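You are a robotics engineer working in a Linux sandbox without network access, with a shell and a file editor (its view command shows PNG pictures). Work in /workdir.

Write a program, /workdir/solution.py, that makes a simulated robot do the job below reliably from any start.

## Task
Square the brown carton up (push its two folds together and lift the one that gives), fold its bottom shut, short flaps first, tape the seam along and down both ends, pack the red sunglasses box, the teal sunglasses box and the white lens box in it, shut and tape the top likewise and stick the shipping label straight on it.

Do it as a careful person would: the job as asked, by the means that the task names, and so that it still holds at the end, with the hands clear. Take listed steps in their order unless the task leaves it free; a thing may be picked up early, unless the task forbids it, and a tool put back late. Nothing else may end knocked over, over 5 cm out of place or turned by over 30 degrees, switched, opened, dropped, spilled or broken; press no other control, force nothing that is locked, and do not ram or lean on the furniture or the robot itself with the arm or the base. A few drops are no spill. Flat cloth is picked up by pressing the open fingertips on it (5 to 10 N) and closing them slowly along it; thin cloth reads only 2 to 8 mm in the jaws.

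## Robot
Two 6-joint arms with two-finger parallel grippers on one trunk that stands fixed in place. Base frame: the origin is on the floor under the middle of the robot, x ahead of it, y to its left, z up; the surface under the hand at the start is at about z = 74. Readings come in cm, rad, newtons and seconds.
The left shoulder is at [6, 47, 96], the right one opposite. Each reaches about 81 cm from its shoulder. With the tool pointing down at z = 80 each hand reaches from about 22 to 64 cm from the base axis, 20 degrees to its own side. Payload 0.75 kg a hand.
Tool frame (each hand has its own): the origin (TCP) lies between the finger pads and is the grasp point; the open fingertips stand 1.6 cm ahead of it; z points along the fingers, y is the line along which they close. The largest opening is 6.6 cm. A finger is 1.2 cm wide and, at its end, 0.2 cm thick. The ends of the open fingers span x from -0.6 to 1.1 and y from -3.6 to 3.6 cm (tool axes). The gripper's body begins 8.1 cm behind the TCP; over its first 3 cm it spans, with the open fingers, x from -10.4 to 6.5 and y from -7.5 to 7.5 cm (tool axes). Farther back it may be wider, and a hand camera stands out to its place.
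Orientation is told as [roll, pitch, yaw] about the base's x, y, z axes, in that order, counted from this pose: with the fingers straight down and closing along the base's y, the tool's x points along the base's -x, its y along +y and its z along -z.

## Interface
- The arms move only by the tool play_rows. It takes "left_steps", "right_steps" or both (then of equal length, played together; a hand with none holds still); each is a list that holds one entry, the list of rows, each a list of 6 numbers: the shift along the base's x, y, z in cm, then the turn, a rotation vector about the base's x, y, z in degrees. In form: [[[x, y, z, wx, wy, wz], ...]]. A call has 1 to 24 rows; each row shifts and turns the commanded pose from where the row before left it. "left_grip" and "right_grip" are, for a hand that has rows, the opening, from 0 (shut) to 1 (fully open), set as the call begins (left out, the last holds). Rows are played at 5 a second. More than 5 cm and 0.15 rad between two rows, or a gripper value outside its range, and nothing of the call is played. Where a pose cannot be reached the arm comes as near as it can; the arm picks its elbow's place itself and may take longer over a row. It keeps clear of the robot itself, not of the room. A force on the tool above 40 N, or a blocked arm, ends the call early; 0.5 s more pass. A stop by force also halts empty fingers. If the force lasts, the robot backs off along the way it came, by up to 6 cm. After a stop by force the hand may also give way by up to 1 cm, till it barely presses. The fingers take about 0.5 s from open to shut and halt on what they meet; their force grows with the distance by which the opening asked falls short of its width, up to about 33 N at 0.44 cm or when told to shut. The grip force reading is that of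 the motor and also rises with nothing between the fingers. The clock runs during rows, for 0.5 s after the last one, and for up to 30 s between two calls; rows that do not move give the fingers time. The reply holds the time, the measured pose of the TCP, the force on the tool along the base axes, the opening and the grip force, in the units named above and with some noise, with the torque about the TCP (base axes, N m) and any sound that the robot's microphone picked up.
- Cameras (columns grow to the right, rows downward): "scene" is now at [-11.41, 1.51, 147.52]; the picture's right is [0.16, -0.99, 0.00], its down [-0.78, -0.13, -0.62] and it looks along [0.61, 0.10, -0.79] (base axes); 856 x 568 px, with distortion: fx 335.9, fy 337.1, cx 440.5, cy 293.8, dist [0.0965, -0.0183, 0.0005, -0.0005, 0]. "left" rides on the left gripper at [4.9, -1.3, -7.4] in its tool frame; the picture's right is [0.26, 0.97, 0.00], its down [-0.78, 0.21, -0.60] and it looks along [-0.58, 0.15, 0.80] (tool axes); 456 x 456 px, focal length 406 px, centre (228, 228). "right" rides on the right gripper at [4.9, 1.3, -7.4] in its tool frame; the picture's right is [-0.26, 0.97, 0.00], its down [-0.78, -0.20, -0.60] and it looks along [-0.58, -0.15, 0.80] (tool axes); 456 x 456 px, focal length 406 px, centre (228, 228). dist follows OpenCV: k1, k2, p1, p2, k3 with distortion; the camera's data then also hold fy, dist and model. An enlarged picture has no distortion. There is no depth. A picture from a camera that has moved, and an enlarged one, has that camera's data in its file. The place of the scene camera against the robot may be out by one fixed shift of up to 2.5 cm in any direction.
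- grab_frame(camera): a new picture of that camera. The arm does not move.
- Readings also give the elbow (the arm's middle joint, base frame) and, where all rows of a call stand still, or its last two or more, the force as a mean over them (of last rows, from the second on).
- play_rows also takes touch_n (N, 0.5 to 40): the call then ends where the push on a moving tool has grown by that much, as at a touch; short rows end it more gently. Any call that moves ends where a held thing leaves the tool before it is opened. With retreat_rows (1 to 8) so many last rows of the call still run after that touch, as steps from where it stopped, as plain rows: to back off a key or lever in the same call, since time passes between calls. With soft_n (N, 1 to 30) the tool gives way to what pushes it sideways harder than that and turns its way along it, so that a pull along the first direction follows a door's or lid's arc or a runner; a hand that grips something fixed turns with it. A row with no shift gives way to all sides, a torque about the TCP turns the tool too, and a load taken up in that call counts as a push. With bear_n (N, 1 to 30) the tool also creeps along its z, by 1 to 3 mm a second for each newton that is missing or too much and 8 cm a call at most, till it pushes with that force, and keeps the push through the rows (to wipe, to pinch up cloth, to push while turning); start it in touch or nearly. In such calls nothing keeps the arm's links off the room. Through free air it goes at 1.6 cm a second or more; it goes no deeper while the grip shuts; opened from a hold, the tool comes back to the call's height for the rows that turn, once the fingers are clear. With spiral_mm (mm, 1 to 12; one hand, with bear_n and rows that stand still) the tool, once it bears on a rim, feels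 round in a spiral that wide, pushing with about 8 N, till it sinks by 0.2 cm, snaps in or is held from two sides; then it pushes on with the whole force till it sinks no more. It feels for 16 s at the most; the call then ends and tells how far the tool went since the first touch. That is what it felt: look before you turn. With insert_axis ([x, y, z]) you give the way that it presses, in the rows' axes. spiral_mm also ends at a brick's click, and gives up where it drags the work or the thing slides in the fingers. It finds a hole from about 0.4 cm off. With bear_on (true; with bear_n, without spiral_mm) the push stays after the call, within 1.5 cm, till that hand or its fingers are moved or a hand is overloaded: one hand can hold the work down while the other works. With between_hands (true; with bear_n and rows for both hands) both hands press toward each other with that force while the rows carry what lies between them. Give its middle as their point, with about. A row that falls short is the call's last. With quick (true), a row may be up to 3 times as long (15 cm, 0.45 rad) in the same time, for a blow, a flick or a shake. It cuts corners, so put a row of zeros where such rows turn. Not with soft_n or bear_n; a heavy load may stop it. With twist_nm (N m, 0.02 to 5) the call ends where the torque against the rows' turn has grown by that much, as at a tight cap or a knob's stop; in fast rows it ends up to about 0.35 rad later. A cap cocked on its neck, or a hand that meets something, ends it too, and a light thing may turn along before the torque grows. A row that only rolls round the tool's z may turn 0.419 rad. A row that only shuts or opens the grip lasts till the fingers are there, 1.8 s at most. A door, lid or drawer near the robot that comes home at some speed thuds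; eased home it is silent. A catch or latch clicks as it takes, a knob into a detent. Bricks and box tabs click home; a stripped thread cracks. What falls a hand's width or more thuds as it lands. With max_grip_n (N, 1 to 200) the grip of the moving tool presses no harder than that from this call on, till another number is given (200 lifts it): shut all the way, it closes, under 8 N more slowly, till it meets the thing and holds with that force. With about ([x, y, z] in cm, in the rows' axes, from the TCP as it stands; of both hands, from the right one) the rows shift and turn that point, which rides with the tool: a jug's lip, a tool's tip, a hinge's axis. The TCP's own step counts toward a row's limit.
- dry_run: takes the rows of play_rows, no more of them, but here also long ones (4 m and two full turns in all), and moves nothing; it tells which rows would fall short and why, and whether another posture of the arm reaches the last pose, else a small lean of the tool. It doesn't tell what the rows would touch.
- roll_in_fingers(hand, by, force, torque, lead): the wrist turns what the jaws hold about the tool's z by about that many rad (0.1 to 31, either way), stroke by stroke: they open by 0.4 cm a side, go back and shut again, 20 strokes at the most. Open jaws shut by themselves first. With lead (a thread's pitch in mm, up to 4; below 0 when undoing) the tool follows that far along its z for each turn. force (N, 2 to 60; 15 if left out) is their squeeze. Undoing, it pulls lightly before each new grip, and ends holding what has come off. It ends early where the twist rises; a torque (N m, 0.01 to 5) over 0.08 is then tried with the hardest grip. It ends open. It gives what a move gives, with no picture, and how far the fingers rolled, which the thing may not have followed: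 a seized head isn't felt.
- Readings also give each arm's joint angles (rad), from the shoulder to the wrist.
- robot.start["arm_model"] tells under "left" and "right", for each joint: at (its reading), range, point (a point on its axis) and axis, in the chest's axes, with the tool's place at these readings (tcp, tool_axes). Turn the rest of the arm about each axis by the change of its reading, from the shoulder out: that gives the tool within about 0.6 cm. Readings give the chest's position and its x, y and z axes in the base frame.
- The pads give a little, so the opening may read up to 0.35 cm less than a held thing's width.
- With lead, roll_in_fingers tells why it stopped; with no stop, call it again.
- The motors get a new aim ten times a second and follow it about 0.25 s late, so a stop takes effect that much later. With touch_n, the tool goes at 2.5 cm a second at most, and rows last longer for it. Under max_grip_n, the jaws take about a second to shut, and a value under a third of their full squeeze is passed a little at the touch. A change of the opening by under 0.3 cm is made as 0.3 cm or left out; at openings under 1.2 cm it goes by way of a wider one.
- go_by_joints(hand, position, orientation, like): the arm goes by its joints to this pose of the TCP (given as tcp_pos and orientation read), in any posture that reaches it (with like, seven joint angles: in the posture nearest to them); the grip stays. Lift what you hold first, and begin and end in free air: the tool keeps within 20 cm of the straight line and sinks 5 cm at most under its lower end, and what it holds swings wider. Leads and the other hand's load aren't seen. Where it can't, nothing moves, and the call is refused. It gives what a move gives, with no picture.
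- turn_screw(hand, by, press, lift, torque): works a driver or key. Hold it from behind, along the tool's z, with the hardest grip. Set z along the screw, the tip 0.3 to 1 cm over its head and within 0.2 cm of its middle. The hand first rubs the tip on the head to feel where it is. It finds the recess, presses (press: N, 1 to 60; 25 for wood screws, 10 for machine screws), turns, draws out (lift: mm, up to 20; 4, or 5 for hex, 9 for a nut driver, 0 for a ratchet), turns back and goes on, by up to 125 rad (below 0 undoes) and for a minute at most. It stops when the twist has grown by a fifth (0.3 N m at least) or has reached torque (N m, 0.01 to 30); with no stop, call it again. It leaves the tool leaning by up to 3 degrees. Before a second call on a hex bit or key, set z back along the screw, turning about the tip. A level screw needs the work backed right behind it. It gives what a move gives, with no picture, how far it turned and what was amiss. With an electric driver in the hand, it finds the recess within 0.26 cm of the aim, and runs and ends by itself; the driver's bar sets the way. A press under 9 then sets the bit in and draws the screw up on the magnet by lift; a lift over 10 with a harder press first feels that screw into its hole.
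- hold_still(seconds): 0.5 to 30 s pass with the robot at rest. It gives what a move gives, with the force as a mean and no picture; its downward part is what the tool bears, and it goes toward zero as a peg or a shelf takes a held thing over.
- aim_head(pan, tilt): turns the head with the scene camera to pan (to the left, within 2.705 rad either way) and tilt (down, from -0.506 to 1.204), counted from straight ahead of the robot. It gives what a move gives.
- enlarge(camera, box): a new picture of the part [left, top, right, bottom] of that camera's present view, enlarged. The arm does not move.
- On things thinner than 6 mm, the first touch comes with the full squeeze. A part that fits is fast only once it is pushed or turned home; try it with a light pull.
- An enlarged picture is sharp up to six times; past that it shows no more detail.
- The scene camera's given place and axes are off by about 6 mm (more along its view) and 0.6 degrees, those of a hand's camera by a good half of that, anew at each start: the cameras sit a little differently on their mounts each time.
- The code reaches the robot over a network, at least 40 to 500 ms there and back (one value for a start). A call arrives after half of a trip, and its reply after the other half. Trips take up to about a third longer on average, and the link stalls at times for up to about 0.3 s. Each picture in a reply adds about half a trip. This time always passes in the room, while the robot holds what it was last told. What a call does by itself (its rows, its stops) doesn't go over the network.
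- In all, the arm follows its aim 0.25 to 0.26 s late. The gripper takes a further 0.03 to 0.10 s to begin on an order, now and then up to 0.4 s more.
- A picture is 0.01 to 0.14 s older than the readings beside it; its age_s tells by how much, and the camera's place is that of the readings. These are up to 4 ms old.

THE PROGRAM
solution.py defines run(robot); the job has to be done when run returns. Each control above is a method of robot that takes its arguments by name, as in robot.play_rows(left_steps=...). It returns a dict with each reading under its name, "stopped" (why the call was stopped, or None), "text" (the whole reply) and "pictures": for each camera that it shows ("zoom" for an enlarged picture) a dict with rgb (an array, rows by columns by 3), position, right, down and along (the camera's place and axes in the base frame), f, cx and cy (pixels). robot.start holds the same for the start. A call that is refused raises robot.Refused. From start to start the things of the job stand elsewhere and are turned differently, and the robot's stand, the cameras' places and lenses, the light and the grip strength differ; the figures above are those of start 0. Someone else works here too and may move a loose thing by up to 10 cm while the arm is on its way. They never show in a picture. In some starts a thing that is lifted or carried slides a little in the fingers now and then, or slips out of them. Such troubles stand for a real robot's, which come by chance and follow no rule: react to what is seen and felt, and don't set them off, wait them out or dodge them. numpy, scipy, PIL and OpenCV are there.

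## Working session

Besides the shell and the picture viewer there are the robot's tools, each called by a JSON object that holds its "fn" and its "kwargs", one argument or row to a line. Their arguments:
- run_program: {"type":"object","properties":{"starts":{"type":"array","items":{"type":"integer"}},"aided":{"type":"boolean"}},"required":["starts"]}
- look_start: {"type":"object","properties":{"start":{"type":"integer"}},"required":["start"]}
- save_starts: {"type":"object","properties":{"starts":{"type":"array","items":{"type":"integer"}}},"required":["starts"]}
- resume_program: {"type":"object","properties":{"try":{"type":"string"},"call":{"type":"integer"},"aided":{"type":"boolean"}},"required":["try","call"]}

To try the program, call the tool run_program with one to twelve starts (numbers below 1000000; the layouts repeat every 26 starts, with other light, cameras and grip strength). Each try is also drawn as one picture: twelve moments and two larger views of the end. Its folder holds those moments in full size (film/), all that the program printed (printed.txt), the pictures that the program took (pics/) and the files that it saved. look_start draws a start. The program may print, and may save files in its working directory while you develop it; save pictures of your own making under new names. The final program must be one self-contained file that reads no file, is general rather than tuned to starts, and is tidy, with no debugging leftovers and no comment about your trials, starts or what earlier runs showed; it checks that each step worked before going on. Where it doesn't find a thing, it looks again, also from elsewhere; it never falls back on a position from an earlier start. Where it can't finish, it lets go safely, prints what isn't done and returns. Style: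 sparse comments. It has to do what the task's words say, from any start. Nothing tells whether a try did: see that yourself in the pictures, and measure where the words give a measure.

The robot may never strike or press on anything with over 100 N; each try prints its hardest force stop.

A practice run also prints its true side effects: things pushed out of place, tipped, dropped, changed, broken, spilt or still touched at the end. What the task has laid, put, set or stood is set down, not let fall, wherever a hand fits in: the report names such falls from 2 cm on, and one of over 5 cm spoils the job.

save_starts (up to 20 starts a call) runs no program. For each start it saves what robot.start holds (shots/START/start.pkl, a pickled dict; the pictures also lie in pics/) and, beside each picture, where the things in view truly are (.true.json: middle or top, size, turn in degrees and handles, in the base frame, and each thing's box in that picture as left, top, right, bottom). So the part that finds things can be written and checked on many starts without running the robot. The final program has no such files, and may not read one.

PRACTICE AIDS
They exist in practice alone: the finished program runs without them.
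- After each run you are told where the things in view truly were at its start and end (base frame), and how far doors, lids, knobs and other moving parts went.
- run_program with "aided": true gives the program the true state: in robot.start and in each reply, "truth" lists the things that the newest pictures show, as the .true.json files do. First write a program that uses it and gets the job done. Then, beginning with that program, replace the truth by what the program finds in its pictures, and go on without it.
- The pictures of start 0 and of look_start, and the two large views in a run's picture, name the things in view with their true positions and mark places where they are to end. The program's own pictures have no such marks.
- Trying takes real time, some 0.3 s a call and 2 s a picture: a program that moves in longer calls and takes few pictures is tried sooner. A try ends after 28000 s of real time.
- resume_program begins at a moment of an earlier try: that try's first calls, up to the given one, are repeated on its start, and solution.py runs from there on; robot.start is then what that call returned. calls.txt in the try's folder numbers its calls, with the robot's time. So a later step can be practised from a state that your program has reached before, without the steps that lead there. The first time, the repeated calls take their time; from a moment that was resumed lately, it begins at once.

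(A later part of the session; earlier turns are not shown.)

{"fn": "run_program", "kwargs": {
  "starts": [1,4,7,10,13,19],
  "aided": true
}}

```text
start 1: the program ran to its end; ended at 595 s after 302 calls; force stops 0; side effects: parcel label is still touched; picture: runs/124_start1/film.png
truly, at the start (base frame, cm): brown carton middle [34.7, -12.3, 74.2], turned -76.0 degrees; red sunglasses box middle [41.1, 8.3, 76.1], turned 13.0 degrees; brown carton inside top [30.4, -13.4, 82.8], turned -76.0 degrees; teal sunglasses box middle [43.6, 19.9, 76.1], turned 9.0 degrees; white lens box middle [59.5, 5.6, 76.0], turned -164.0 degrees; shipping label middle [58.3, 22.5, 81.5], turned -93.0 degrees; brown carton left wall middle [33.9, -8.9, 74.9], turned to 2.0 degrees (shut 90.0, open 0.0); brown carton left bottom flap middle [25.2, -11.1, 74.9], turned to 0.0 degrees (shut 90.0, open 0.0); brown carton front bottom flap middle [25.6, -14.6, 74.2], turned to 0.0 degrees (shut 90.0, open 0.0); brown carton left top flap middle [42.6, -6.7, 74.9], turned to 0.0 degrees (shut 90.0, open 0.0); brown carton back wall middle [39.0, -28.7, 75.2], turned to 178.0 degrees (shut 90.0, open 0.0); brown carton back bottom flap middle [29.9, -31.1, 75.2], turned to 0.0 degrees (shut 90.0, open 0.0); brown carton front top flap middle [43.8, -10.0, 74.2], turned to 0.0 degrees (shut 90.0, open 0.0); brown carton back top flap middle [48.1, -26.4, 75.2], turned to 0.0 degrees (shut 90.0, open 0.0); label feeder middle [60.9, 22.4, 77.7], turned -93.0 degrees
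truly, at the end (base frame, cm): brown carton middle [36.7, -8.4, 74.2], turned -79.0 degrees; red sunglasses box middle [41.1, 8.3, 76.1], turned 13.0 degrees; brown carton inside top [32.3, -9.3, 82.8], turned -79.0 degrees; teal sunglasses box middle [40.8, 20.3, 76.1], turned 9.0 degrees; white lens box middle [59.5, 5.6, 76.0], turned -164.0 degrees; shipping label middle [27.6, 51.9, 102.9], turned 3.0 degrees; red tape gun middle [45.2, -54.7, 76.9], turned 4.0 degrees; brown carton right bottom flap middle [31.7, -30.3, 74.5], turned to -0.0 degrees (shut 90.0, open 0.0); brown carton back bottom flap middle [30.7, -26.9, 75.1], turned to 0.4 degrees (shut 90.0, open 0.0); brown carton back wall middle [39.9, -25.1, 75.2], turned to 178.0 degrees (shut 90.0, open 0.0)
truly, parts that move: brown carton left wall turns from 90 (shut) to 0 (open) degrees: 2 at the start, 2 to 2 on the way, 2 at the end; brown carton left bottom flap turns from 90 (shut) to 0 (open) degrees: 0 at the start, -0.1 to 0 on the way, -0.1 at the end; brown carton front bottom flap turns from 90 (shut) to 0 (open) degrees: 0 at the start, 0 to 0.3 on the way, 0.3 at the end; brown carton left top flap turns from 90 (shut) to 0 (open) degrees: 0 at the start, -0.2 to 0 on the way, -0.1 at the end; brown carton back wall turns from 90 (shut) to 0 (open) degrees: 178 at the start, 178 to 178 on the way, 178 at the end; brown carton back bottom flap turns from 90 (shut) to 0 (open) degrees: 0 at the start, 0 to 0.4 on the way, 0.4 at the end; brown carton front top flap turns from 90 (shut) to 0 (open) degrees: 0 at the start, 0 to 0.7 on the way, 0.7 at the end; brown carton back top flap turns from 90 (shut) to 0 (open) degrees: 0 at the start, 0 to 0.4 on the way, 0 at the end

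start 4: the program ran to its end; ended at 451 s after 227 calls; force stops 0; side effects: none; picture: runs/124_start4/film.png
truly, at the start (base frame, cm): red sunglasses box middle [37.1, 0.4, 76.1], turned -27.0 degrees; brown carton inside top [36.0, -23.1, 82.8], turned -90.0 degrees; teal sunglasses box middle [41.9, 16.7, 76.1], turned -28.0 degrees; white lens box middle [53.2, -1.4, 76.0], turned 95.0 degrees; shipping label middle [57.3, 12.8, 81.5], turned -73.0 degrees; brown carton front top flap middle [49.9, -23.2, 74.2], turned to 0.0 degrees (shut 90.0, open 0.0); brown carton left wall middle [40.5, -19.7, 74.9], turned to 2.0 degrees (shut 90.0, open 0.0); brown carton left top flap middle [49.5, -19.7, 74.9], turned to 0.0 degrees (shut 90.0, open 0.0); brown carton back wall middle [40.4, -40.2, 75.2], turned to 178.0 degrees (shut 90.0, open 0.0); brown carton back top flap middle [49.8, -40.2, 75.2], turned to 0.0 degrees (shut 90.0, open 0.0); brown carton front bottom flap middle [31.1, -23.1, 74.2], turned to 0.0 degrees (shut 90.0, open 0.0); brown carton left bottom flap middle [31.5, -19.6, 74.9], turned to 0.0 degrees (shut 90.0, open 0.0); brown carton back bottom flap middle [31.0, -40.1, 75.2], turned to 0.0 degrees (shut 90.0, open 0.0); carton leaflet middle [75.2, -19.5, 87.3], turned -91.0 degrees; label feeder middle [59.8, 13.5, 77.7], turned -73.0 degrees; red tape gun middle [48.3, -63.4, 76.9], turned 20.0 degrees
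truly, at the end (base frame, cm): brown carton middle [43.8, -24.8, 74.2], turned -112.0 degrees; red sunglasses box middle [37.1, 0.4, 76.1], turned -27.0 degrees; brown carton inside top [39.7, -23.1, 82.8], turned -112.0 degrees; teal sunglasses box middle [40.2, 16.6, 76.1], turned -31.0 degrees; white lens box middle [53.2, -1.4, 76.0], turned 95.0 degrees; shipping label middle [54.0, 11.1, 81.5], turned -76.0 degrees; red tape gun middle [47.4, -62.0, 76.9], turned -168.0 degrees; brown carton back top flap middle [46.2, -44.1, 75.1], turned to 0.5 degrees (shut 90.0, open 0.0); brown carton back wall middle [37.5, -40.6, 75.2], turned to 178.0 degrees (shut 90.0, open 0.0); brown carton front top flap middle [52.5, -28.3, 74.2], turned to 0.9 degrees (shut 90.0, open 0.0); brown carton back bottom flap middle [28.8, -37.0, 75.2], turned to 0.1 degrees (shut 90.0, open 0.0); brown carton left top flap middle [53.5, -24.9, 74.9], turned to -0.7 degrees (shut 90.0, open 0.0); brown carton left wall middle [45.2, -21.6, 74.9], turned to 2.0 degrees (shut 90.0, open 0.0); brown carton front bottom flap middle [35.2, -21.3, 74.2], turned to 0.2 degrees (shut 90.0, open 0.0); carton leaflet middle [75.2, -19.5, 87.3], turned -91.0 degrees
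truly, parts that move: brown carton front top flap turns from 90 (shut) to 0 (open) degrees: 0 at the start, 0 to 1 on the way, 0.9 at the end; brown carton left wall turns from 90 (shut) to 0 (open) degrees: 2 at the start, 2 to 2 on the way, 2 at the end; brown carton left top flap turns from 90 (shut) to 0 (open) degrees: 0 at the start, -0.8 to 0 on the way, -0.7 at the end; brown carton back wall turns from 90 (shut) to 0 (open) degrees: 178 at the start, 178 to 178 on the way, 178 at the end; brown carton back top flap turns from 90 (shut) to 0 (open) degrees: 0 at the start, 0 to 0.8 on the way, 0.5 at the end; brown carton front bottom flap turns from 90 (shut) to 0 (open) degrees: 0 at the start, 0 to 0.3 on the way, 0.2 at the end; brown carton left bottom flap turns from 90 (shut) to 0 (open) degrees: 0 at the start, 0 to 0.1 on the way, 0.1 at the end; brown carton back bottom flap turns from 90 (shut) to 0 (open) degrees: 0 at the start, 0 to 0.1 on the way, 0.1 at the end

start 7: the program ran to its end; ended at 413 s after 216 calls; force stops 0; side effects: none; picture: runs/124_start7/film.png
truly, at the start (base frame, cm): red sunglasses box middle [37.7, 12.0, 76.1], turned -19.0 degrees; brown carton inside top [41.2, -7.4, 82.8], turned -114.0 degrees; teal sunglasses box middle [42.5, 31.5, 76.1], turned -176.0 degrees; white lens box middle [57.3, 9.9, 76.0], turned -144.0 degrees; shipping label middle [60.6, 25.6, 81.5], turned -78.0 degrees; brown carton front bottom flap middle [36.6, -5.4, 74.2], turned to 0.0 degrees (shut 90.0, open 0.0); brown carton left bottom flap middle [38.4, -2.4, 74.9], turned to 0.0 degrees (shut 90.0, open 0.0); brown carton back bottom flap middle [29.8, -21.0, 75.2], turned to 0.0 degrees (shut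 90.0, open 0.0); brown carton left wall middle [46.7, -6.0, 74.9], turned to 2.0 degrees (shut 90.0, open 0.0); brown carton back wall middle [38.4, -24.8, 75.2], turned to 178.0 degrees (shut 90.0, open 0.0); brown carton left top flap middle [54.9, -9.7, 74.9], turned to 0.0 degrees (shut 90.0, open 0.0); brown carton front top flap middle [53.8, -13.0, 74.2], turned to 0.0 degrees (shut 90.0, open 0.0); brown carton back top flap middle [46.9, -28.6, 75.2], turned to 0.0 degrees (shut 90.0, open 0.0); label feeder middle [63.1, 26.2, 77.7], turned -78.0 degrees
truly, at the end (base frame, cm): brown carton middle [45.1, -8.6, 74.2], turned -119.0 degrees; red sunglasses box middle [37.7, 12.0, 76.1], turned -19.0 degrees; brown carton inside top [41.2, -6.4, 82.8], turned -119.0 degrees; teal sunglasses box middle [42.5, 31.5, 76.1], turned -176.0 degrees; white lens box middle [57.3, 9.9, 76.0], turned -144.0 degrees; shipping label middle [58.3, 24.5, 81.5], turned -72.0 degrees; red tape gun middle [46.6, -48.2, 76.9], turned -9.0 degrees; brown carton right top flap middle [43.1, -30.9, 74.5], turned to 0.0 degrees (shut 90.0, open 0.0); brown carton back top flap middle [45.1, -28.0, 75.1], turned to 0.3 degrees (shut 90.0, open 0.0); brown carton back wall middle [36.9, -23.5, 75.2], turned to 178.0 degrees (shut 90.0, open 0.0); brown carton right bottom flap middle [27.3, -22.2, 74.5], turned to 0.1 degrees (shut 90.0, open 0.0); brown carton back bottom flap middle [28.7, -19.0, 75.1], turned to 0.2 degrees (shut 90.0, open 0.0); brown carton front top flap middle [53.3, -13.1, 74.2], turned to 0.4 degrees (shut 90.0, open 0.0); brown carton left top flap middle [54.7, -9.8, 74.9], turned to -0.7 degrees (shut 90.0, open 0.0); brown carton left wall middle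 [46.8, -5.5, 74.9], turned to 2.0 degrees (shut 90.0, open 0.0)
truly, parts that move: brown carton front bottom flap turns from 90 (shut) to 0 (open) degrees: 0 at the start, 0 to 0.2 on the way, 0.2 at the end; brown carton left bottom flap turns from 90 (shut) to 0 (open) degrees: 0 at the start, 0 to 0 on the way, 0 at the end; brown carton back bottom flap turns from 90 (shut) to 0 (open) degrees: 0 at the start, 0 to 0.2 on the way, 0.2 at the end; brown carton left wall turns from 90 (shut) to 0 (open) degrees: 2 at the start, 2 to 2 on the way, 2 at the end; brown carton back wall turns from 90 (shut) to 0 (open) degrees: 178 at the start, 178 to 178 on the way, 178 at the end; brown carton left top flap turns from 90 (shut) to 0 (open) degrees: 0 at the start, -0.7 to 0 on the way, -0.7 at the end; brown carton front top flap turns from 90 (shut) to 0 (open) degrees: 0 at the start, 0 to 0.4 on the way, 0.4 at the end; brown carton back top flap turns from 90 (shut) to 0 (open) degrees: 0 at the start, 0 to 0.3 on the way, 0.3 at the end

start 10: the program ran to its end; ended at 431 s after 232 calls; force stops 0; side effects: none; picture: runs/124_start10/film.png
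truly, at the start (base frame, cm): brown carton middle [41.5, -16.8, 74.2], turned -64.0 degrees; red sunglasses box middle [39.6, 10.4, 76.1], turned 24.0 degrees; brown carton inside top [37.5, -18.7, 82.8], turned -64.0 degrees; teal sunglasses box middle [40.3, 24.4, 76.1], turned 176.0 degrees; white lens box middle [60.5, 2.2, 76.0], turned 22.0 degrees; shipping label middle [62.9, 14.1, 81.5], turned -83.0 degrees; brown carton left wall middle [40.0, -13.6, 74.9], turned to 2.0 degrees (shut 90.0, open 0.0); brown carton left bottom flap middle [31.9, -17.5, 74.9], turned to 0.0 degrees (shut 90.0, open 0.0); brown carton front bottom flap middle [33.1, -20.9, 74.2], turned to 0.0 degrees (shut 90.0, open 0.0); brown carton left top flap middle [48.1, -9.7, 74.9], turned to 0.0 degrees (shut 90.0, open 0.0); brown carton front top flap middle [50.0, -12.7, 74.2], turned to 0.0 degrees (shut 90.0, open 0.0); brown carton back wall middle [48.9, -32.1, 75.2], turned to 178.0 degrees (shut 90.0, open 0.0); brown carton back bottom flap middle [40.5, -36.1, 75.2], turned to 0.0 degrees (shut 90.0, open 0.0); brown carton back top flap middle [57.4, -28.0, 75.2], turned to 0.0 degrees (shut 90.0, open 0.0); label feeder middle [65.5, 14.4, 77.7], turned -83.0 degrees; red tape gun middle [49.2, -54.6, 76.9], turned 16.0 degrees
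truly, at the end (base frame, cm): brown carton middle [41.9, -15.7, 74.2], turned -64.0 degrees; red sunglasses box middle [45.7, 11.7, 76.1], turned 25.0 degrees; brown carton inside top [37.9, -17.6, 82.8], turned -64.0 degrees; teal sunglasses box middle [40.3, 24.4, 76.1], turned 176.0 degrees; white lens box middle [60.5, 2.2, 76.0], turned 22.0 degrees; shipping label middle [63.5, 14.1, 81.5], turned -90.0 degrees; brown carton back bottom flap middle [40.8, -35.1, 75.1], turned to 0.3 degrees (shut 90.0, open 0.0); red tape gun middle [48.7, -55.1, 76.9], turned 15.0 degrees
truly, parts that move: brown carton left wall turns from 90 (shut) to 0 (open) degrees: 2 at the start, 2 to 2 on the way, 2 at the end; brown carton left bottom flap turns from 90 (shut) to 0 (open) degrees: 0 at the start, -0.9 to 0 on the way, -0.8 at the end; brown carton front bottom flap turns from 90 (shut) to 0 (open) degrees: 0 at the start, 0 to 1 on the way, 1 at the end; brown carton left top flap turns from 90 (shut) to 0 (open) degrees: 0 at the start, 0 to 0.3 on the way, -0 at the end; brown carton front top flap turns from 90 (shut) to 0 (open) degrees: 0 at the start, -0.1 to 0.3 on the way, 0.3 at the end; brown carton back wall turns from 90 (shut) to 0 (open) degrees: 178 at the start, 178 to 178 on the way, 178 at the end; brown carton back bottom flap turns from 90 (shut) to 0 (open) degrees: 0 at the start, 0 to 0.3 on the way, 0.3 at the end; brown carton back top flap turns from 90 (shut) to 0 (open) degrees: 0 at the start, -0.9 to 0 on the way, -0.9 at the end

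start 13: the program ran to its end; ended at 676 s after 281 calls; force stops 0; side effects: parcel back bottom is still touched; picture: runs/124_start13/film.png
truly, at the start (base frame, cm): brown carton middle [38.5, -19.9, 74.2], turned -85.0 degrees; red sunglasses box middle [39.8, -3.1, 76.1], turned 0.0 degrees; brown carton inside top [34.0, -20.3, 82.8], turned -85.0 degrees; teal sunglasses box middle [44.4, 14.4, 76.1], turned 98.0 degrees; white lens box middle [32.5, 6.3, 76.0], turned -103.0 degrees; shipping label middle [56.5, 7.5, 81.5], turned -54.0 degrees; label feeder middle [58.6, 9.1, 77.7], turned -54.0 degrees; brown carton left bottom flap middle [29.2, -17.2, 74.9], turned to 0.0 degrees (shut 90.0, open 0.0); brown carton left wall middle [38.2, -16.4, 74.9], turned to 2.0 degrees (shut 90.0, open 0.0); brown carton front bottom flap middle [29.1, -20.7, 74.2], turned to 0.0 degrees (shut 90.0, open 0.0); brown carton left top flap middle [47.1, -15.6, 74.9], turned to 0.0 degrees (shut 90.0, open 0.0); brown carton front top flap middle [47.8, -19.1, 74.2], turned to 0.0 degrees (shut 90.0, open 0.0); brown carton back bottom flap middle [30.6, -37.6, 75.2], turned to 0.0 degrees (shut 90.0, open 0.0); brown carton back wall middle [39.9, -36.8, 75.2], turned to 178.0 degrees (shut 90.0, open 0.0); brown carton back top flap middle [49.3, -36.0, 75.2], turned to 0.0 degrees (shut 90.0, open 0.0)
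truly, at the end (base frame, cm): brown carton middle [37.6, -18.3, 77.9], turned -106.0 degrees; red sunglasses box middle [39.9, -3.1, 76.1], turned 0.0 degrees; brown carton inside top [35.6, -17.4, 87.4], turned -106.0 degrees; teal sunglasses box middle [44.4, 14.4, 76.1], turned 98.0 degrees; white lens box middle [32.5, 6.3, 76.0], turned -103.0 degrees; shipping label middle [53.9, 5.5, 81.5], turned -58.0 degrees; brown carton right bottom flap middle [23.7, -35.5, 81.3], turned to 0.4 degrees (shut 90.0, open 0.0); brown carton right wall middle [32.0, -38.0, 79.0], turned to 2.0 degrees (shut 90.0, open 0.0); brown carton back bottom flap middle [24.4, -32.1, 81.9], turned to -0.7 degrees (shut 90.0, open 0.0); brown carton back wall middle [33.1, -34.7, 79.5], turned to 178.0 degrees (shut 90.0, open 0.0); brown carton right top flap middle [40.3, -40.5, 76.7], turned to -0.5 degrees (shut 90.0, open 0.0); brown carton back top flap middle [41.8, -37.2, 77.1], turned to 0.8 degrees (shut 90.0, open 0.0); red tape gun middle [40.0, -66.9, 76.9], turned -3.0 degrees
truly, parts that move: brown carton left bottom flap turns from 90 (shut) to 0 (open) degrees: 0 at the start, 0 to 0 on the way, 0 at the end; brown carton left wall turns from 90 (shut) to 0 (open) degrees: 2 at the start, 2 to 2 on the way, 2 at the end; brown carton front bottom flap turns from 90 (shut) to 0 (open) degrees: 0 at the start, 0 to 0.1 on the way, 0.1 at the end; brown carton left top flap turns from 90 (shut) to 0 (open) degrees: 0 at the start, -0.8 to 0 on the way, -0.6 at the end; brown carton front top flap turns from 90 (shut) to 0 (open) degrees: 0 at the start, 0 to 0.9 on the way, 0.9 at the end; brown carton back bottom flap turns from 90 (shut) to 0 (open) degrees: 0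 at the start, -0.7 to 0.4 on the way, -0.7 at the end; brown carton back wall turns from 90 (shut) to 0 (open) degrees: 178 at the start, 178 to 178 on the way, 178 at the end; brown carton back top flap turns from 90 (shut) to 0 (open) degrees: 0 at the start, 0 to 0.9 on the way, 0.8 at the end

start 19: the program ran to its end; ended at 750 s after 311 calls; force stops 0; side effects: none; picture: runs/124_start19/film.png
truly, at the start (base frame, cm): red sunglasses box middle [36.2, 12.4, 76.1], turned -2.0 degrees; brown carton inside top [32.2, -15.0, 82.8], turned -73.0 degrees; teal sunglasses box middle [35.3, 30.5, 76.1], turned 33.0 degrees; white lens box middle [54.2, 7.5, 76.0], turned 90.0 degrees; shipping label middle [50.6, 27.0, 81.5], turned -67.0 degrees; label feeder middle [52.9, 28.1, 77.7], turned -67.0 degrees; brown carton left wall middle [35.4, -10.3, 74.9], turned to 2.0 degrees (shut 90.0, open 0.0); brown carton left bottom flap middle [26.8, -12.9, 74.9], turned to 0.0 degrees (shut 90.0, open 0.0); brown carton front bottom flap middle [27.5, -16.4, 74.2], turned to 0.0 degrees (shut 90.0, open 0.0); brown carton left top flap middle [44.0, -7.7, 74.9], turned to 0.0 degrees (shut 90.0, open 0.0); brown carton front top flap middle [45.4, -10.9, 74.2], turned to 0.0 degrees (shut 90.0, open 0.0); brown carton back wall middle [41.4, -29.9, 75.2], turned to 178.0 degrees (shut 90.0, open 0.0); brown carton back bottom flap middle [32.4, -32.6, 75.2], turned to 0.0 degrees (shut 90.0, open 0.0); brown carton back top flap middle [50.4, -27.2, 75.2], turned to 0.0 degrees (shut 90.0, open 0.0); carton leaflet middle [73.3, -11.2, 87.3], turned -99.0 degrees
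truly, at the end (base frame, cm): red sunglasses box middle [36.2, 12.4, 76.1], turned -2.0 degrees; brown carton inside top [30.0, -9.9, 82.8], turned -75.0 degrees; teal sunglasses box middle [35.3, 30.5, 76.1], turned 33.0 degrees; white lens box middle [54.2, 7.5, 76.0], turned 90.0 degrees; shipping label middle [48.1, 24.9, 81.5], turned -54.0 degrees; red tape gun middle [52.5, -54.5, 76.9], turned 28.0 degrees; brown carton back wall middle [38.6, -25.2, 75.2], turned to 178.0 degrees (shut 90.0, open 0.0); brown carton back bottom flap middle [29.5, -27.6, 75.1], turned to 0.3 degrees (shut 90.0, open 0.0); brown carton back top flap middle [47.7, -22.8, 75.2], turned to -0.6 degrees (shut 90.0, open 0.0)
truly, parts that move: brown carton left wall turns from 90 (shut) to 0 (open) degrees: 2 at the start, 2 to 2 on the way, 2 at the end; brown carton left bottom flap turns from 90 (shut) to 0 (open) degrees: 0 at the start, 0 to 0.1 on the way, 0.1 at the end; brown carton front bottom flap turns from 90 (shut) to 0 (open) degrees: 0 at the start, 0 to 0.1 on the way, 0.1 at the end; brown carton left top flap turns from 90 (shut) to 0 (open) degrees: 0 at the start, 0 to 0.1 on the way, 0.1 at the end; brown carton front top flap turns from 90 (shut) to 0 (open) degrees: 0 at the start, 0 to 0.3 on the way, 0.3 at the end; brown carton back wall turns from 90 (shut) to 0 (open) degrees: 178 at the start, 178 to 178 on the way, 178 at the end; brown carton back bottom flap turns from 90 (shut) to 0 (open) degrees: 0 at the start, -0.4 to 0.4 on the way, 0.3 at the end; brown carton back top flap turns from 90 (shut) to 0 (open) degrees: 0 at the start, -0.7 to 0.4 on the way, -0.6 at the end
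```

```bash
cd /workdir; for d in runs/124_start*; do echo "== $d"; cat $d/printed.txt | head -5; grep -E "HELD|TROUBLE|DROP|SEEN|warm|gap" $d/notes.txt | cut -c1-170; done; cat tmp/pn.py
```

```text
== runs/124_start1
   warmth [-0.05 -0.03 -0.03 -0.04 -0.07 -0.06 -0.06 -0.07 -0.08]
   warmth [0.52 0.51 0.52 0.51 0.51 0.52 0.53 0.53 0.52]
   warmth [-0.05 -0.04 -0.03 -0.05 -0.03 -0.02  0.15  0.14  0.34]
   HELD (array([[0., 0., 1.],
   gap gun 2.19
   DROP 1.0684922679375388
   SEEN 143 (array([ 56.5, -42.7,  76.9]), 145, 0) | truth [56.8, -42.3, 77.2] 145.0 4
   gap gun 2.21
   SEEN 160 (array([ 43.1, -53.2,  76.9]), -47, 0) | truth [44.2, -53.6, 76.9] -47.0 0
   gap gun 2.21
   SEEN 174 (array([ 44.4, -53.8,  76.9]), 12, 0) | truth [45.5, -54.0, 76.9] 12.0 0
   gap gun 2.21
   DROP 0.9586917586145236
   SEEN 196 (array([ 56.2, -45.8,  78.9]), 154, -90) | truth [57.6, -45.6, 78.9] 157.0 90
   gap gun 4.4
   SEEN 215 (array([ 55.9, -46.2,  78.9]), 151, -90) | truth [57.3, -45.8, 78.9] 154.0 90
   gap gun 4.51
   SEEN 232 (array([ 55.5, -46.6,  78.9]), 147, -90) | truth [57.0, -46.2, 78.9] 150.0 90
   gap gun 4.59
   SEEN 248 (array([ 55.4, -47.1,  78.9]), 142, -90) | truth [56.6, -46.7, 78.9] 145.0 90
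   gap gun 3.46
   SEEN 263 (array([ 43.5, -53.7,  76.9]), 28, 0) | truth [44.6, -53.9, 76.9] 27.0 0
   gap gun 2.19
   DROP 0.6897757452390365
   SEEN 284 (array([ 53.2, -51.8,  78.9]), 113, -90) | truth [54.3, -51.5, 78.9] 117.0 90
   gap gun 3.4
   SEEN 302 (array([ 44.1, -54.5,  76.9]), 3, 0) | truth [45.2, -54.7, 76.9] 4.0 0
== runs/124_start10
   warmth [-0.04 -0.04 -0.04 -0.07 -0.08 -0.07 -0.07 -0.07 -0.07]
   warmth [0.54 0.54 0.55 0.55 0.54 0.54 0.51 0.51 0.5 ]
   TROUBLE label a pose is out of reach
   gap gun 2.2
   DROP 0.41999110578588766
   SEEN 129 (array([ 49.6, -54.2,  78.9]), 75, -90) | truth [48.4, -53.6, 78.9] 77.0 90
   gap gun 3.44
   SEEN 144 (array([ 49.4, -55.1,  76.9]), 13, 0) | truth [48.6, -55.1, 76.9] 14.0 0
   gap gun 2.2
   DROP 0.8988000426509661
   SEEN 164 (array([ 59.1, -45.3,  76.9]), 154, 0) | truth [57.3, -44.8, 77.3] 153.0 5
   gap gun 2.23
   SEEN 180 (array([ 50. , -54.6,  76.9]), 15, 0) | truth [49.3, -54.7, 76.9] 16.0 0
   gap gun 2.2
   DROP 0.7102435030649199
   SEEN 201 (array([ 54.9, -45.7,  78.9]), 133, -90) | truth [53.8, -45.6, 79.5] 131.0 90
   gap gun 3.78
   SEEN 218 (array([ 49.3, -55.7,  76.9]), -26, 0) | truth [48.5, -55.8, 76.9] -27.0 0
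   gap gun 2.2
   SEEN 232 (array([ 49.4, -55.1,  76.9]), 14, 0) | truth [48.7, -55.1, 76.9] 15.0 0
== runs/124_start13
   warmth [-0.02 -0.01 -0.01 -0.02 -0.05 -0.04 -0.03 -0.04 -0.05]
   warmth [0.54 0.53 0.54 0.56 0.56 0.55 0.54 0.54 0.54]
   warmth [0.54 0.53 0.54 0.56 0.56 0.55 0.54 0.54 0.54]
   warmth [0.54 0.53 0.55 0.56 0.56 0.55 0.54 0.54 0.53]
   HELD None
   gap gun 2.2
   DROP 0.9603267285330142
   SEEN 157 (array([ 54.2, -47.5,  78.9]), 141, -90) | truth [55.6, -47.4, 79.5] 144.0 91
   gap gun 4.38
   SEEN 174 (array([ 53.7, -47.8,  78.9]), 137, -90) | truth [55.0, -47.7, 79.5] 139.0 91
   gap gun 4.1
   SEEN 194 (array([ 41.4, -68.2,  76.9]), -15, 0) | truth [41.6, -67.9, 76.9] -14.0 0
   gap gun 2.17
   DROP 0.6542066922093275
   SEEN 212 (array([ 63.1, -42.9,  76.9]), 97, 0) | truth [63.0, -42.3, 76.9] 97.0 0
   gap gun 2.2
   SEEN 230 (array([ 39.6, -68.1,  76.9]), -1, 0) | truth [39.9, -67.8, 76.9] 0.0 0
   gap gun 2.17
   DROP 0.8925235726829348
   SEEN 250 (array([ 63.2, -46.1,  76.9]), 123, 0) | truth [63.0, -45.6, 76.9] 122.0 0
   gap gun 3.35
   SEEN 268 (array([ 46.5, -61.4,  76.9]), -1, 0) | truth [46.8, -61.1, 76.9] 0.0 0
   gap gun 2.17
   SEEN 281 (array([ 39.7, -67.2,  76.9]), -4, 0) | truth [40.0, -66.9, 76.9] -3.0 0
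== runs/124_start19
   warmth [0.04 0.05 0.06 0.05 0.03 0.04 0.04 0.03 0.03]
   warmth [0.6  0.61 0.62 0.62 0.61 0.61 0.59 0.58 0.56]
   warmth [0.6  0.61 0.62 0.61 0.61 0.62 0.61 0.58 0.57]
   warmth [0.61 0.61 0.61 0.61 0.61 0.62 0.6  0.58 0.57]
   HELD None
   gap gun 2.17
   DROP 0.8470105228026659
   SEEN 150 (array([ 57.9, -41. ,  76.9]), 155, 0) | truth [58.6, -41.1, 77.2] 154.0 5
   gap gun 2.21
   SEEN 167 (array([ 50. , -53.6,  76.9]), -33, 0) | truth [51.6, -54.4, 76.9] -33.0 0
   gap gun 2.17
   SEEN 181 (array([ 51.7, -53.7,  76.9]), 29, 0) | truth [53.3, -54.3, 76.9] 30.0 0
   gap gun 2.19
   DROP 0.399692441939449
   SEEN 198 (array([ 50.3, -60.5,  78.9]), 81, -90) | truth [51.5, -60.7, 78.9] 81.0 90
   gap gun 3.38
   SEEN 215 (array([ 51.3, -54.9,  76.9]), 26, 0) | truth [52.9, -55.6, 76.9] 27.0 0
   gap gun 2.19
   DROP 1.14423375139393
   SEEN 238 (array([ 62.9, -47.5,  78.9]), 172, -90) | truth [64.2, -47.6, 78.9] 172.0 90
   gap gun 4.94
   SEEN 253 (array([ 62.6, -47.7,  78.9]), 170, -90) | truth [64.1, -47.9, 78.9] 170.0 90
   gap gun 4.6
   SEEN 269 (array([ 62.4, -48.1,  78.9]), 168, -90) | truth [63.8, -48.4, 78.9] 167.0 90
   gap gun 4.63
   SEEN 285 (array([ 62.2, -48.5,  78.9]), 165, -90) | truth [63.6, -48.8, 78.9] 165.0 90
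   gap gun 3.99
   SEEN 301 (array([ 46.9, -51.6,  76.9]), 45, 0) | truth [48.5, -52.2, 76.9] 46.0 0
   gap gun 2.21
== runs/124_start4
   warmth [-0.13 -0.12 -0.11 -0.13 -0.15 -0.14 -0.14 -0.14 -0.15]
   warmth [0.45 0.44 0.43 0.43 0.42 0.43 0.44 0.46 0.45]
   warmth [0.45 0.44 0.43 0.42 0.41 0.43 0.44 0.46 0.45]
   warmth [0.45 0.44 0.43 0.42 0.41 0.43 0.44 0.46 0.45]
   HELD None
   gap gun 2.3
   DROP 0.9301150070190303
   SEEN 160 (array([ 64.1, -52.7,  78.9]), 131, -90) | truth [65.0, -52.8, 78.9] 132.0 90
   gap gun 3.68
   SEEN 175 (array([ 47.8, -60.8,  76.9]), -179, 0) | truth [47.8, -61.1, 76.9] -179.0 0
   gap gun 2.3
   SEEN 189 (array([ 47.1, -62.4,  76.9]), -171, 0) | truth [47.1, -62.7, 76.9] -170.0 0
   gap gun 2.34
   SEEN 203 (array([ 47.4, -62. ,  76.9]), -168, 0) | truth [47.4, -62.3, 76.9] -167.0 0
   gap gun 2.27
   SEEN 217 (array([ 47. , -62.1,  76.9]), -167, 0) | truth [47.0, -62.5, 76.9] -167.0 0
   gap gun 2.3
== runs/124_start7
   warmth [-0.03 -0.03 -0.02 -0.04 -0.06 -0.05 -0.05 -0.05 -0.06]
   warmth [0.54 0.55 0.55 0.55 0.54 0.55 0.54 0.54 0.55]
   warmth [0.54 0.55 0.56 0.55 0.55 0.55 0.54 0.54 0.55]
   warmth [0.54 0.55 0.55 0.55 0.54 0.55 0.54 0.54 0.55]
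   HELD None
   gap gun 2.18
   DROP 0.6370699735799752
   SEEN 149 (array([ 64.3, -45.9,  76.9]), 99, 0) | truth [64.2, -45.6, 76.9] 98.0 0
   gap gun 2.65
   SEEN 164 (array([ 46.5, -47.4,  76.9]), -10, 0) | truth [46.6, -47.3, 76.9] -9.0 0
   gap gun 2.16
   SEEN 178 (array([ 46.6, -47.9,  76.9]), -11, 0) | truth [46.7, -47.8, 76.9] -11.0 0
   gap gun 2.16
   SEEN 192 (array([ 46.6, -48.3,  76.9]), -10, 0) | truth [46.7, -48.1, 76.9] -11.0 0
   gap gun 2.16
   SEEN 206 (array([ 46.8, -48.3,  76.9]), -11, 0) | truth [47.0, -48.2, 76.9] -11.0 0
   gap gun 2.16
"""pn.py cols width run kind:from:to ... -> montage of pictures by their file number"""
import sys,glob,os,cv2,numpy as np
cols,W=int(sys.argv[1]),int(sys.argv[2]); ims=[]
for a in sys.argv[3:]:
    run,kind,lo,hi=a.split(':'); run=run[:3]+'_start'+run[4:]
    n=lambda f:int(os.path.basename(f).split('_')[0])
    for f in sorted(glob.glob('/workdir/runs/%s/pics/*%s.png'%(run,kind)),key=n):
        if int(lo)<=n(f)<=int(hi):
            im=cv2.imread(f); H=W*3//4; s=min(W/im.shape[1],H/im.shape[0]); im=cv2.resize(im,None,fx=s,fy=s,interpolation=cv2.INTER_AREA)
            o=np.zeros((H,W,3),np.uint8); o[:im.shape[0],:im.shape[1]]=im[:H,:W]; cv2.putText(o,run[9:]+' '+os.path.basename(f)[:-4],(3,14),0,0.5,(0,255,255)); ims.append(o)
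print(len(ims)); ims+=[0*ims[0]]*(-len(ims)%cols); cv2.imwrite('/workdir/tmp/'+os.environ.get('O','m')+'.png',np.vstack([np.hstack(ims[i:i+cols]) for i in range(0,len(ims),cols)]))
```

```bash
cd /workdir && grep -n -iE "gun|plan|merit" runs/124_start7/notes.txt | cut -c1-220 | head -40; echo; grep -n -iE "gun|plan|merit" runs/124_start4/notes.txt | cut -c1-220 | head -40; ls runs/124_start7/pics | tr '\n' ' '; sed -n 85,135p runs/124_start7/log.txt | cut -c1-200
```

```text
6:   gun [ 48.18 -47.06  76.9 ] 18.4 0 0 [(103, 0.63), (37, 0.23), (15, 0.16), (22, 0.17), (51, 0.43)]
11:   plan left 2.0
13:   plan left 0.65
18:   plan left 2.0
21:   gun [ 48.18 -47.06  76.9 ] 18.4 0 0 [(103, 0.63), (37, 0.23), (14, 0.14), (22, 0.17), (51, 0.43)]
22:   plan right 1.87
24:   gap gun 2.18
26:   gun [ 64.79 -46.24  76.9 ] 99.0 0 0 [(113, 0.72), (43, 0.32), (13, 0.09), (30, 0.27), (42, 0.43)]
28:   plan right 1.59
30:   gap gun 2.65
32:   gun [ 47.06 -47.73  76.9 ] -9.9 0 0 [(110, 0.72), (39, 0.25), (15, 0.14), (17, 0.13), (36, 0.32)]
34:   plan right 2.0
36:   gap gun 2.16
38:   gun [ 47.13 -48.21  76.9 ] -11.4 0 0 [(110, 0.72), (39, 0.25), (15, 0.14), (18, 0.14), (36, 0.32)]
40:   plan right 2.0
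42:   gap gun 2.16
44:   gun [ 46.96 -48.38  76.9 ] -10.2 0 0 [(109, 0.71), (40, 0.26), (13, 0.12), (17, 0.13), (36, 0.32)]
46:   plan right 2.0
48:   gap gun 2.16
50:   gun [ 47.4  -48.65  76.9 ] -10.8 0 0 [(110, 0.72), (39, 0.25), (17, 0.16), (18, 0.14), (36, 0.32)]
52:   plan right 2.0
54:   gap gun 2.16

7:   gun [ 48.54 -63.77  76.9 ] 19.1 0 0 [(109, 0.67), (42, 0.25), (14, 0.14), (27, 0.22), (56, 0.47)]
12:   plan left 2.0
14:   plan left 1.97
19:   plan left 2.0
22:   gun [ 48.53 -63.58  76.9 ] 19.1 0 0 [(110, 0.67), (41, 0.25), (14, 0.13), (27, 0.22), (56, 0.47)]
23:   plan right 2.0
25:   gap gun 2.3
27:   gun [ 65.66 -52.96  78.92] 133.4 -90 20.6 [(-36, -0.25), (31, 0.31), (14, 0.15), (8, 0.08), (-8, -0.08), (-8, -0.08), (3, 0.04), (0, -0.0), (13, 0.16)]
28:   plan right 2.0
29:   gun [ 64.17 -52.52  78.92] 131.5 -90 20.6 [(-81, -0.31), (45, 0.23), (-16, -0.1), (30, 0.15), (-24, -0.15)]
30:   gun [ 64.85 -53.23  78.92] 130.7 -90 20.6 [(-79, -0.31), (45, 0.23), (-22, -0.12), (29, 0.15), (-26, -0.15)]
31:   gun [ 64.13 -52.7   78.92] 131.4 -90 20.6 [(-80, -0.31), (45, 0.24), (-24, -0.14), (29, 0.15), (-23, -0.14)]
32:   plan right 2.0
33:   gun [ 64.31 -52.75  78.92] 131.4 -90 20.6 [(-91, -0.34), (39, 0.2), (-28, -0.15), (30, 0.15), (-37, -0.21)]
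34:   plan right 2.0
35:   gun [ 64.12 -52.73  78.92] 131.2 -90 20.6 [(-91, -0.34), (40, 0.2), (-30, -0.16), (30, 0.15), (-45, -0.24)]
37:   plan right 1.35
39:   gap gun 3.68
41:   gun [ 48.28 -61.35  76.9 ] -178.9 0 0 [(105, 0.67), (14, 0.16), (11, 0.12), (28, 0.18), (59, 0.45)]
43:   plan right 2.0
45:   gap gun 2.3
47:   gun [ 47.49 -62.91  76.9 ] -171.0 0 0 [(113, 0.71), (21, 0.22), (12, 0.12), (35, 0.22), (68, 0.52)]
49:   plan right 2.0
51:   gap gun 2.34
53:   gun [ 47.67 -62.52  76.9 ] -168.1 0 0 [(114, 0.71), (20, 0.21), (13, 0.13), (36, 0.23), (69, 0.52)]
55:   plan right 2.0
57:   gap gun 2.27
59:   gun [ 47.31 -62.79  76.9 ] -166.7 0 0 [(115, 0.71), (21, 0.21), (13, 0.13), (38, 0.24), (70, 0.53)]
61:   plan right 2.0
63:   gap gun 2.3
000_left.json 000_left.png 000_right.json 000_right.png 000_scene.json 000_scene.png 005_scene.json 005_scene.png 006_scene.json 006_scene.png 010_zoom.json 010_zoom.png 012_zoom.json 012_zoom.png 016_zoom.json 016_zoom.png 019_zoom.json 019_zoom.png 021_zoom.json 021_zoom.png 025_zoom.json 025_zoom.png 029_zoom.json 029_zoom.png 031_zoom.json 031_zoom.png 034_zoom.json 034_zoom.png 038_zoom.json 038_zoom.png 043_zoom.json 043_zoom.png 046_zoom.json 046_zoom.png 050_zoom.json 050_zoom.png 054_zoom.json 054_zoom.png 061_zoom.json 061_zoom.png 063_zoom.json 063_zoom.png 066_zoom.json 066_zoom.png 068_zoom.json 068_zoom.png 071_zoom.json 071_zoom.png 075_zoom.json 075_zoom.png 078_zoom.json 078_zoom.png 081_zoom.json 081_zoom.png 083_zoom.json 083_zoom.png 085_zoom.json 085_zoom.png 088_zoom.json 088_zoom.png 092_zoom.json 092_zoom.png 094_zoom.json 094_zoom.png 096_zoom.json 096_zoom.png 099_scene.json 099_scene.png 100_scene.json 100_scene.png 103_zoom.json 103_zoom.png 104_scene.json 104_scene.png 105_zoom.json 105_zoom.png 106_scene.json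 106_scene.png 107_zoom.json 107_zoom.png 108_scene.json 108_scene.png 109_zoom.json 109_zoom.png 110_zoom.json 110_zoom.png 111_zoom.json 111_zoom.png 114_left.json 114_left.png 124_zoom.json 124_zoom.png 125_zoom.json 125_zoom.png 128_zoom.json 128_zoom.png 135_zoom.json 135_zoom.png 142_zoom.json 142_zoom.png 146_zoom.json 146_zoom.png 149_scene.json 149_scene.png 153_zoom.json 153_zoom.png 158_zoom.json 158_zoom.png 159_scene.json 159_scene.png 160_zoom.json 160_zoom.png 168_zoom.json 168_zoom.png 178_scene.json 178_scene.png 179_zoom.json 179_zoom.png 189_zoom.json 189_zoom.png 194_scene.json 194_scene.png 195_zoom.json 195_zoom.png 203_zoom.json 203_zoom.png 209_scene.json 209_scene.png 210_zoom.json 210_zoom.png 218_zoom.json 218_zoom.png 224_scene.json 224_scene.png 225_zoom.json 225_zoom.png 233_zoom.json 233_zoom.png 239_scene.json 239_scene.png 240_zoom.json 240_zoom.png 248_zoom.json 248_zoom.png 84 grab_ {'camera': 'scene'} 
85 enlar {'camera': 'scene'} 
86 grab_ {'camera': 'scene'} 
87 enlar {'camera': 'scene'} 
88 enlar {'camera': 'scene'} 
89 enlar {'camera': 'scene'} 
90 play_ {'left_grip': 1.0} L d[ 0.  0. -0.] tip[ 26.4  52.2 106.7] F[-0.  0.  0.] g6.6 
91 play_  L d[ 34.2 -26.9 -10.1] tip[60.7 24.6 96.2] F[-5.  1. -1.] g6.6 
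92 grab_ {'camera': 'left'} 
93 play_ {'left_grip': 0.53} L d[ 0.  0. -0.] tip[60.8 24.6 96.2] F[-2.  0. -1.] g3.5 
94 play_  L d[-6.7  7.8 -9.7] tip[54.4 34.5 85.4] F[ 5. -3. -1.] g3.5 
95 play_  L d[ -2.9 -10.    2. ] tip[52.5 23.8 88.1] F[ 2. -2. -2.] g3.5 
96 play_  L d[ 0.9  0.1 -8. ] tip[53.  23.9 81.5] F[-3.  1.  2.] g3.5 
97 play_  L d[ 0.6 -0.2 -0.2] tip[53.6 23.7 81.4] F[-2.  2.  2.] g3.5 
98 play_  L d[ 3.9  0.8 -0.1] tip[57.5 24.5 81.2] F[-3.  1.  1.] g3.5 
99 play_  L d[ 1.7  0.3 -0. ] tip[59.1 24.9 81.3] F[-4.  2.  2.] g3.5 
100 enlar {'camera': 'scene'} 
101 enlar {'camera': 'scene'} 
102 play_ {'left_grip': 0.0, 'max_grip_n': 200} L d[ 0.  0. -0.] tip[59.  24.2 81.7] F[-17.   2.  10.] g0.7 
103 play_  L d[-6.1 -0.9  3.2] tip[53.2 24.7 81.7] F[ 10.  -1. -12.] g0.7 
104 enlar {'camera': 'scene'} 
105 play_  L d[ 6.1  0.9 -3.2] tip[58.6 23.5 81.7] F[-21.   2.  11.] g0.6 
106 play_ {'left_grip': 0.23} L d[ 0.  0. -0.] tip[58.8 23.7 81.2] F[-11.  -1.   5.] g1.6 
107 play_  L d[-1.3 -0.2  0. ] tip[58.5 24.1 81.3] F[ 5. -2.  3.] g1.6 
108 play_ {'left_grip': 0.0, 'max_grip_n': 200} L d[ 0.  0. -0.] tip[58.5 24.1 81.7] F[ 1. -2.  7.] g0.6 
109 play_  L d[-4.9 -0.6  3.2] tip[53.3 24.6 81.7] F[  8.  -2. -11.] g0.7 
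110 enlar {'camera': 'scene'} 
111 play_  L d[ 4.9  0.6 -3.2] tip[57.4 23.5 81.7] F[-20.   2.  10.] g0.6 
112 play_ {'left_grip': 0.23} L d[ 0.  0. -0.] tip[57.6 23.7 81.2] F[-11.   1.   6.] g1.6 
113 play_  L d[-1.3 -0.2  0. ] tip[57.3 23.9 81.3] F[ 5. -4.  5.] g1.6 
114 play_ {'left_grip': 0.0, 'max_grip_n': 200} L d[ 0.  0. -0.] tip[57.3 23.9 81.7] F[ 4. -3.  6.] g0.6 
115 play_  L d[-3.6 -0.4  3.2] tip[53.3 24.5 81.7] F[  8.  -3. -12.] g0.7 
116 enlar {'camera': 'scene'} 
117 play_  L d[ 3.6  0.4 -3.2] tip[56.2 23.7 81.7] F[-23.   5.  12.] g0.6 
118 play_ {'left_grip': 0.23} L d[ 0.  0. -0.] tip[56.4 23.8 81.3] F[-9.  1.  5.] g1.6 
119 play_  L d[-1.3 -0.2  0. ] tip[56.  24.  81.3] F[ 6. -2.  4.] g1.6 
120 enlar {'camera': 'scene'} 
121 play_  L d[-6.2 -0.8 10.2] tip[49.6 23.  90.2] F[ 3. -2. -2.] g1.5 
122 grab_ {'camera': 'scene'} 
123 play_ {'left_grip': 0.0, 'max_grip_n': 200} L d[ 0.  0. -0.] tip[49.6 23.1 90.3] F[ 2. -2. -2.] g0.0 
124 play_  L d[ -7.  -14.5   0.8] tip[42.6  8.3 92.9] F[-1.  3.  1.] g0.0 
125 hold_ {'seconds': 1} L d[0 0 0] tip[42.6  8.3 92.9] F[-1.  2.  2.] g0.0 R d[0 0 0] tip[ 26.8 -51.3 106.9] F[-0.  0. -0.] g0.0 
126 enlar {'camera': 'scene'} 
127 play_  L d[-8.  45.8 11.2] tip[ 33.2  54.7 102.4] F[ 3.  0. -0.] g0.0 
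128 play_  L d[-6.7 -1.7  3.8] tip[ 26.8  52.4 106.3] F[3. 1. 1.] g0.0 
129 play_  R d[0. 0. 0.] tip[ 26.8 -51.3 107. ] F[0. 1. 0.] g0.0 
130 enlar {'camera': 'scene'} 
131 grab_ {'camera': 'scene'} 
132 enlar {'camera': 'scene'} 
133 play_ {'right_grip': 0.7} R d[ 0. -0. -0.] tip[ 26.8 -51.3 107. ] F[-2.  0. -1.] g4.6 
134 play_  R d[ 17.6   2.3 -21.5] tip[ 45.5 -49.1  86.1] F[ 1. -0.  1.] g4.6 
```

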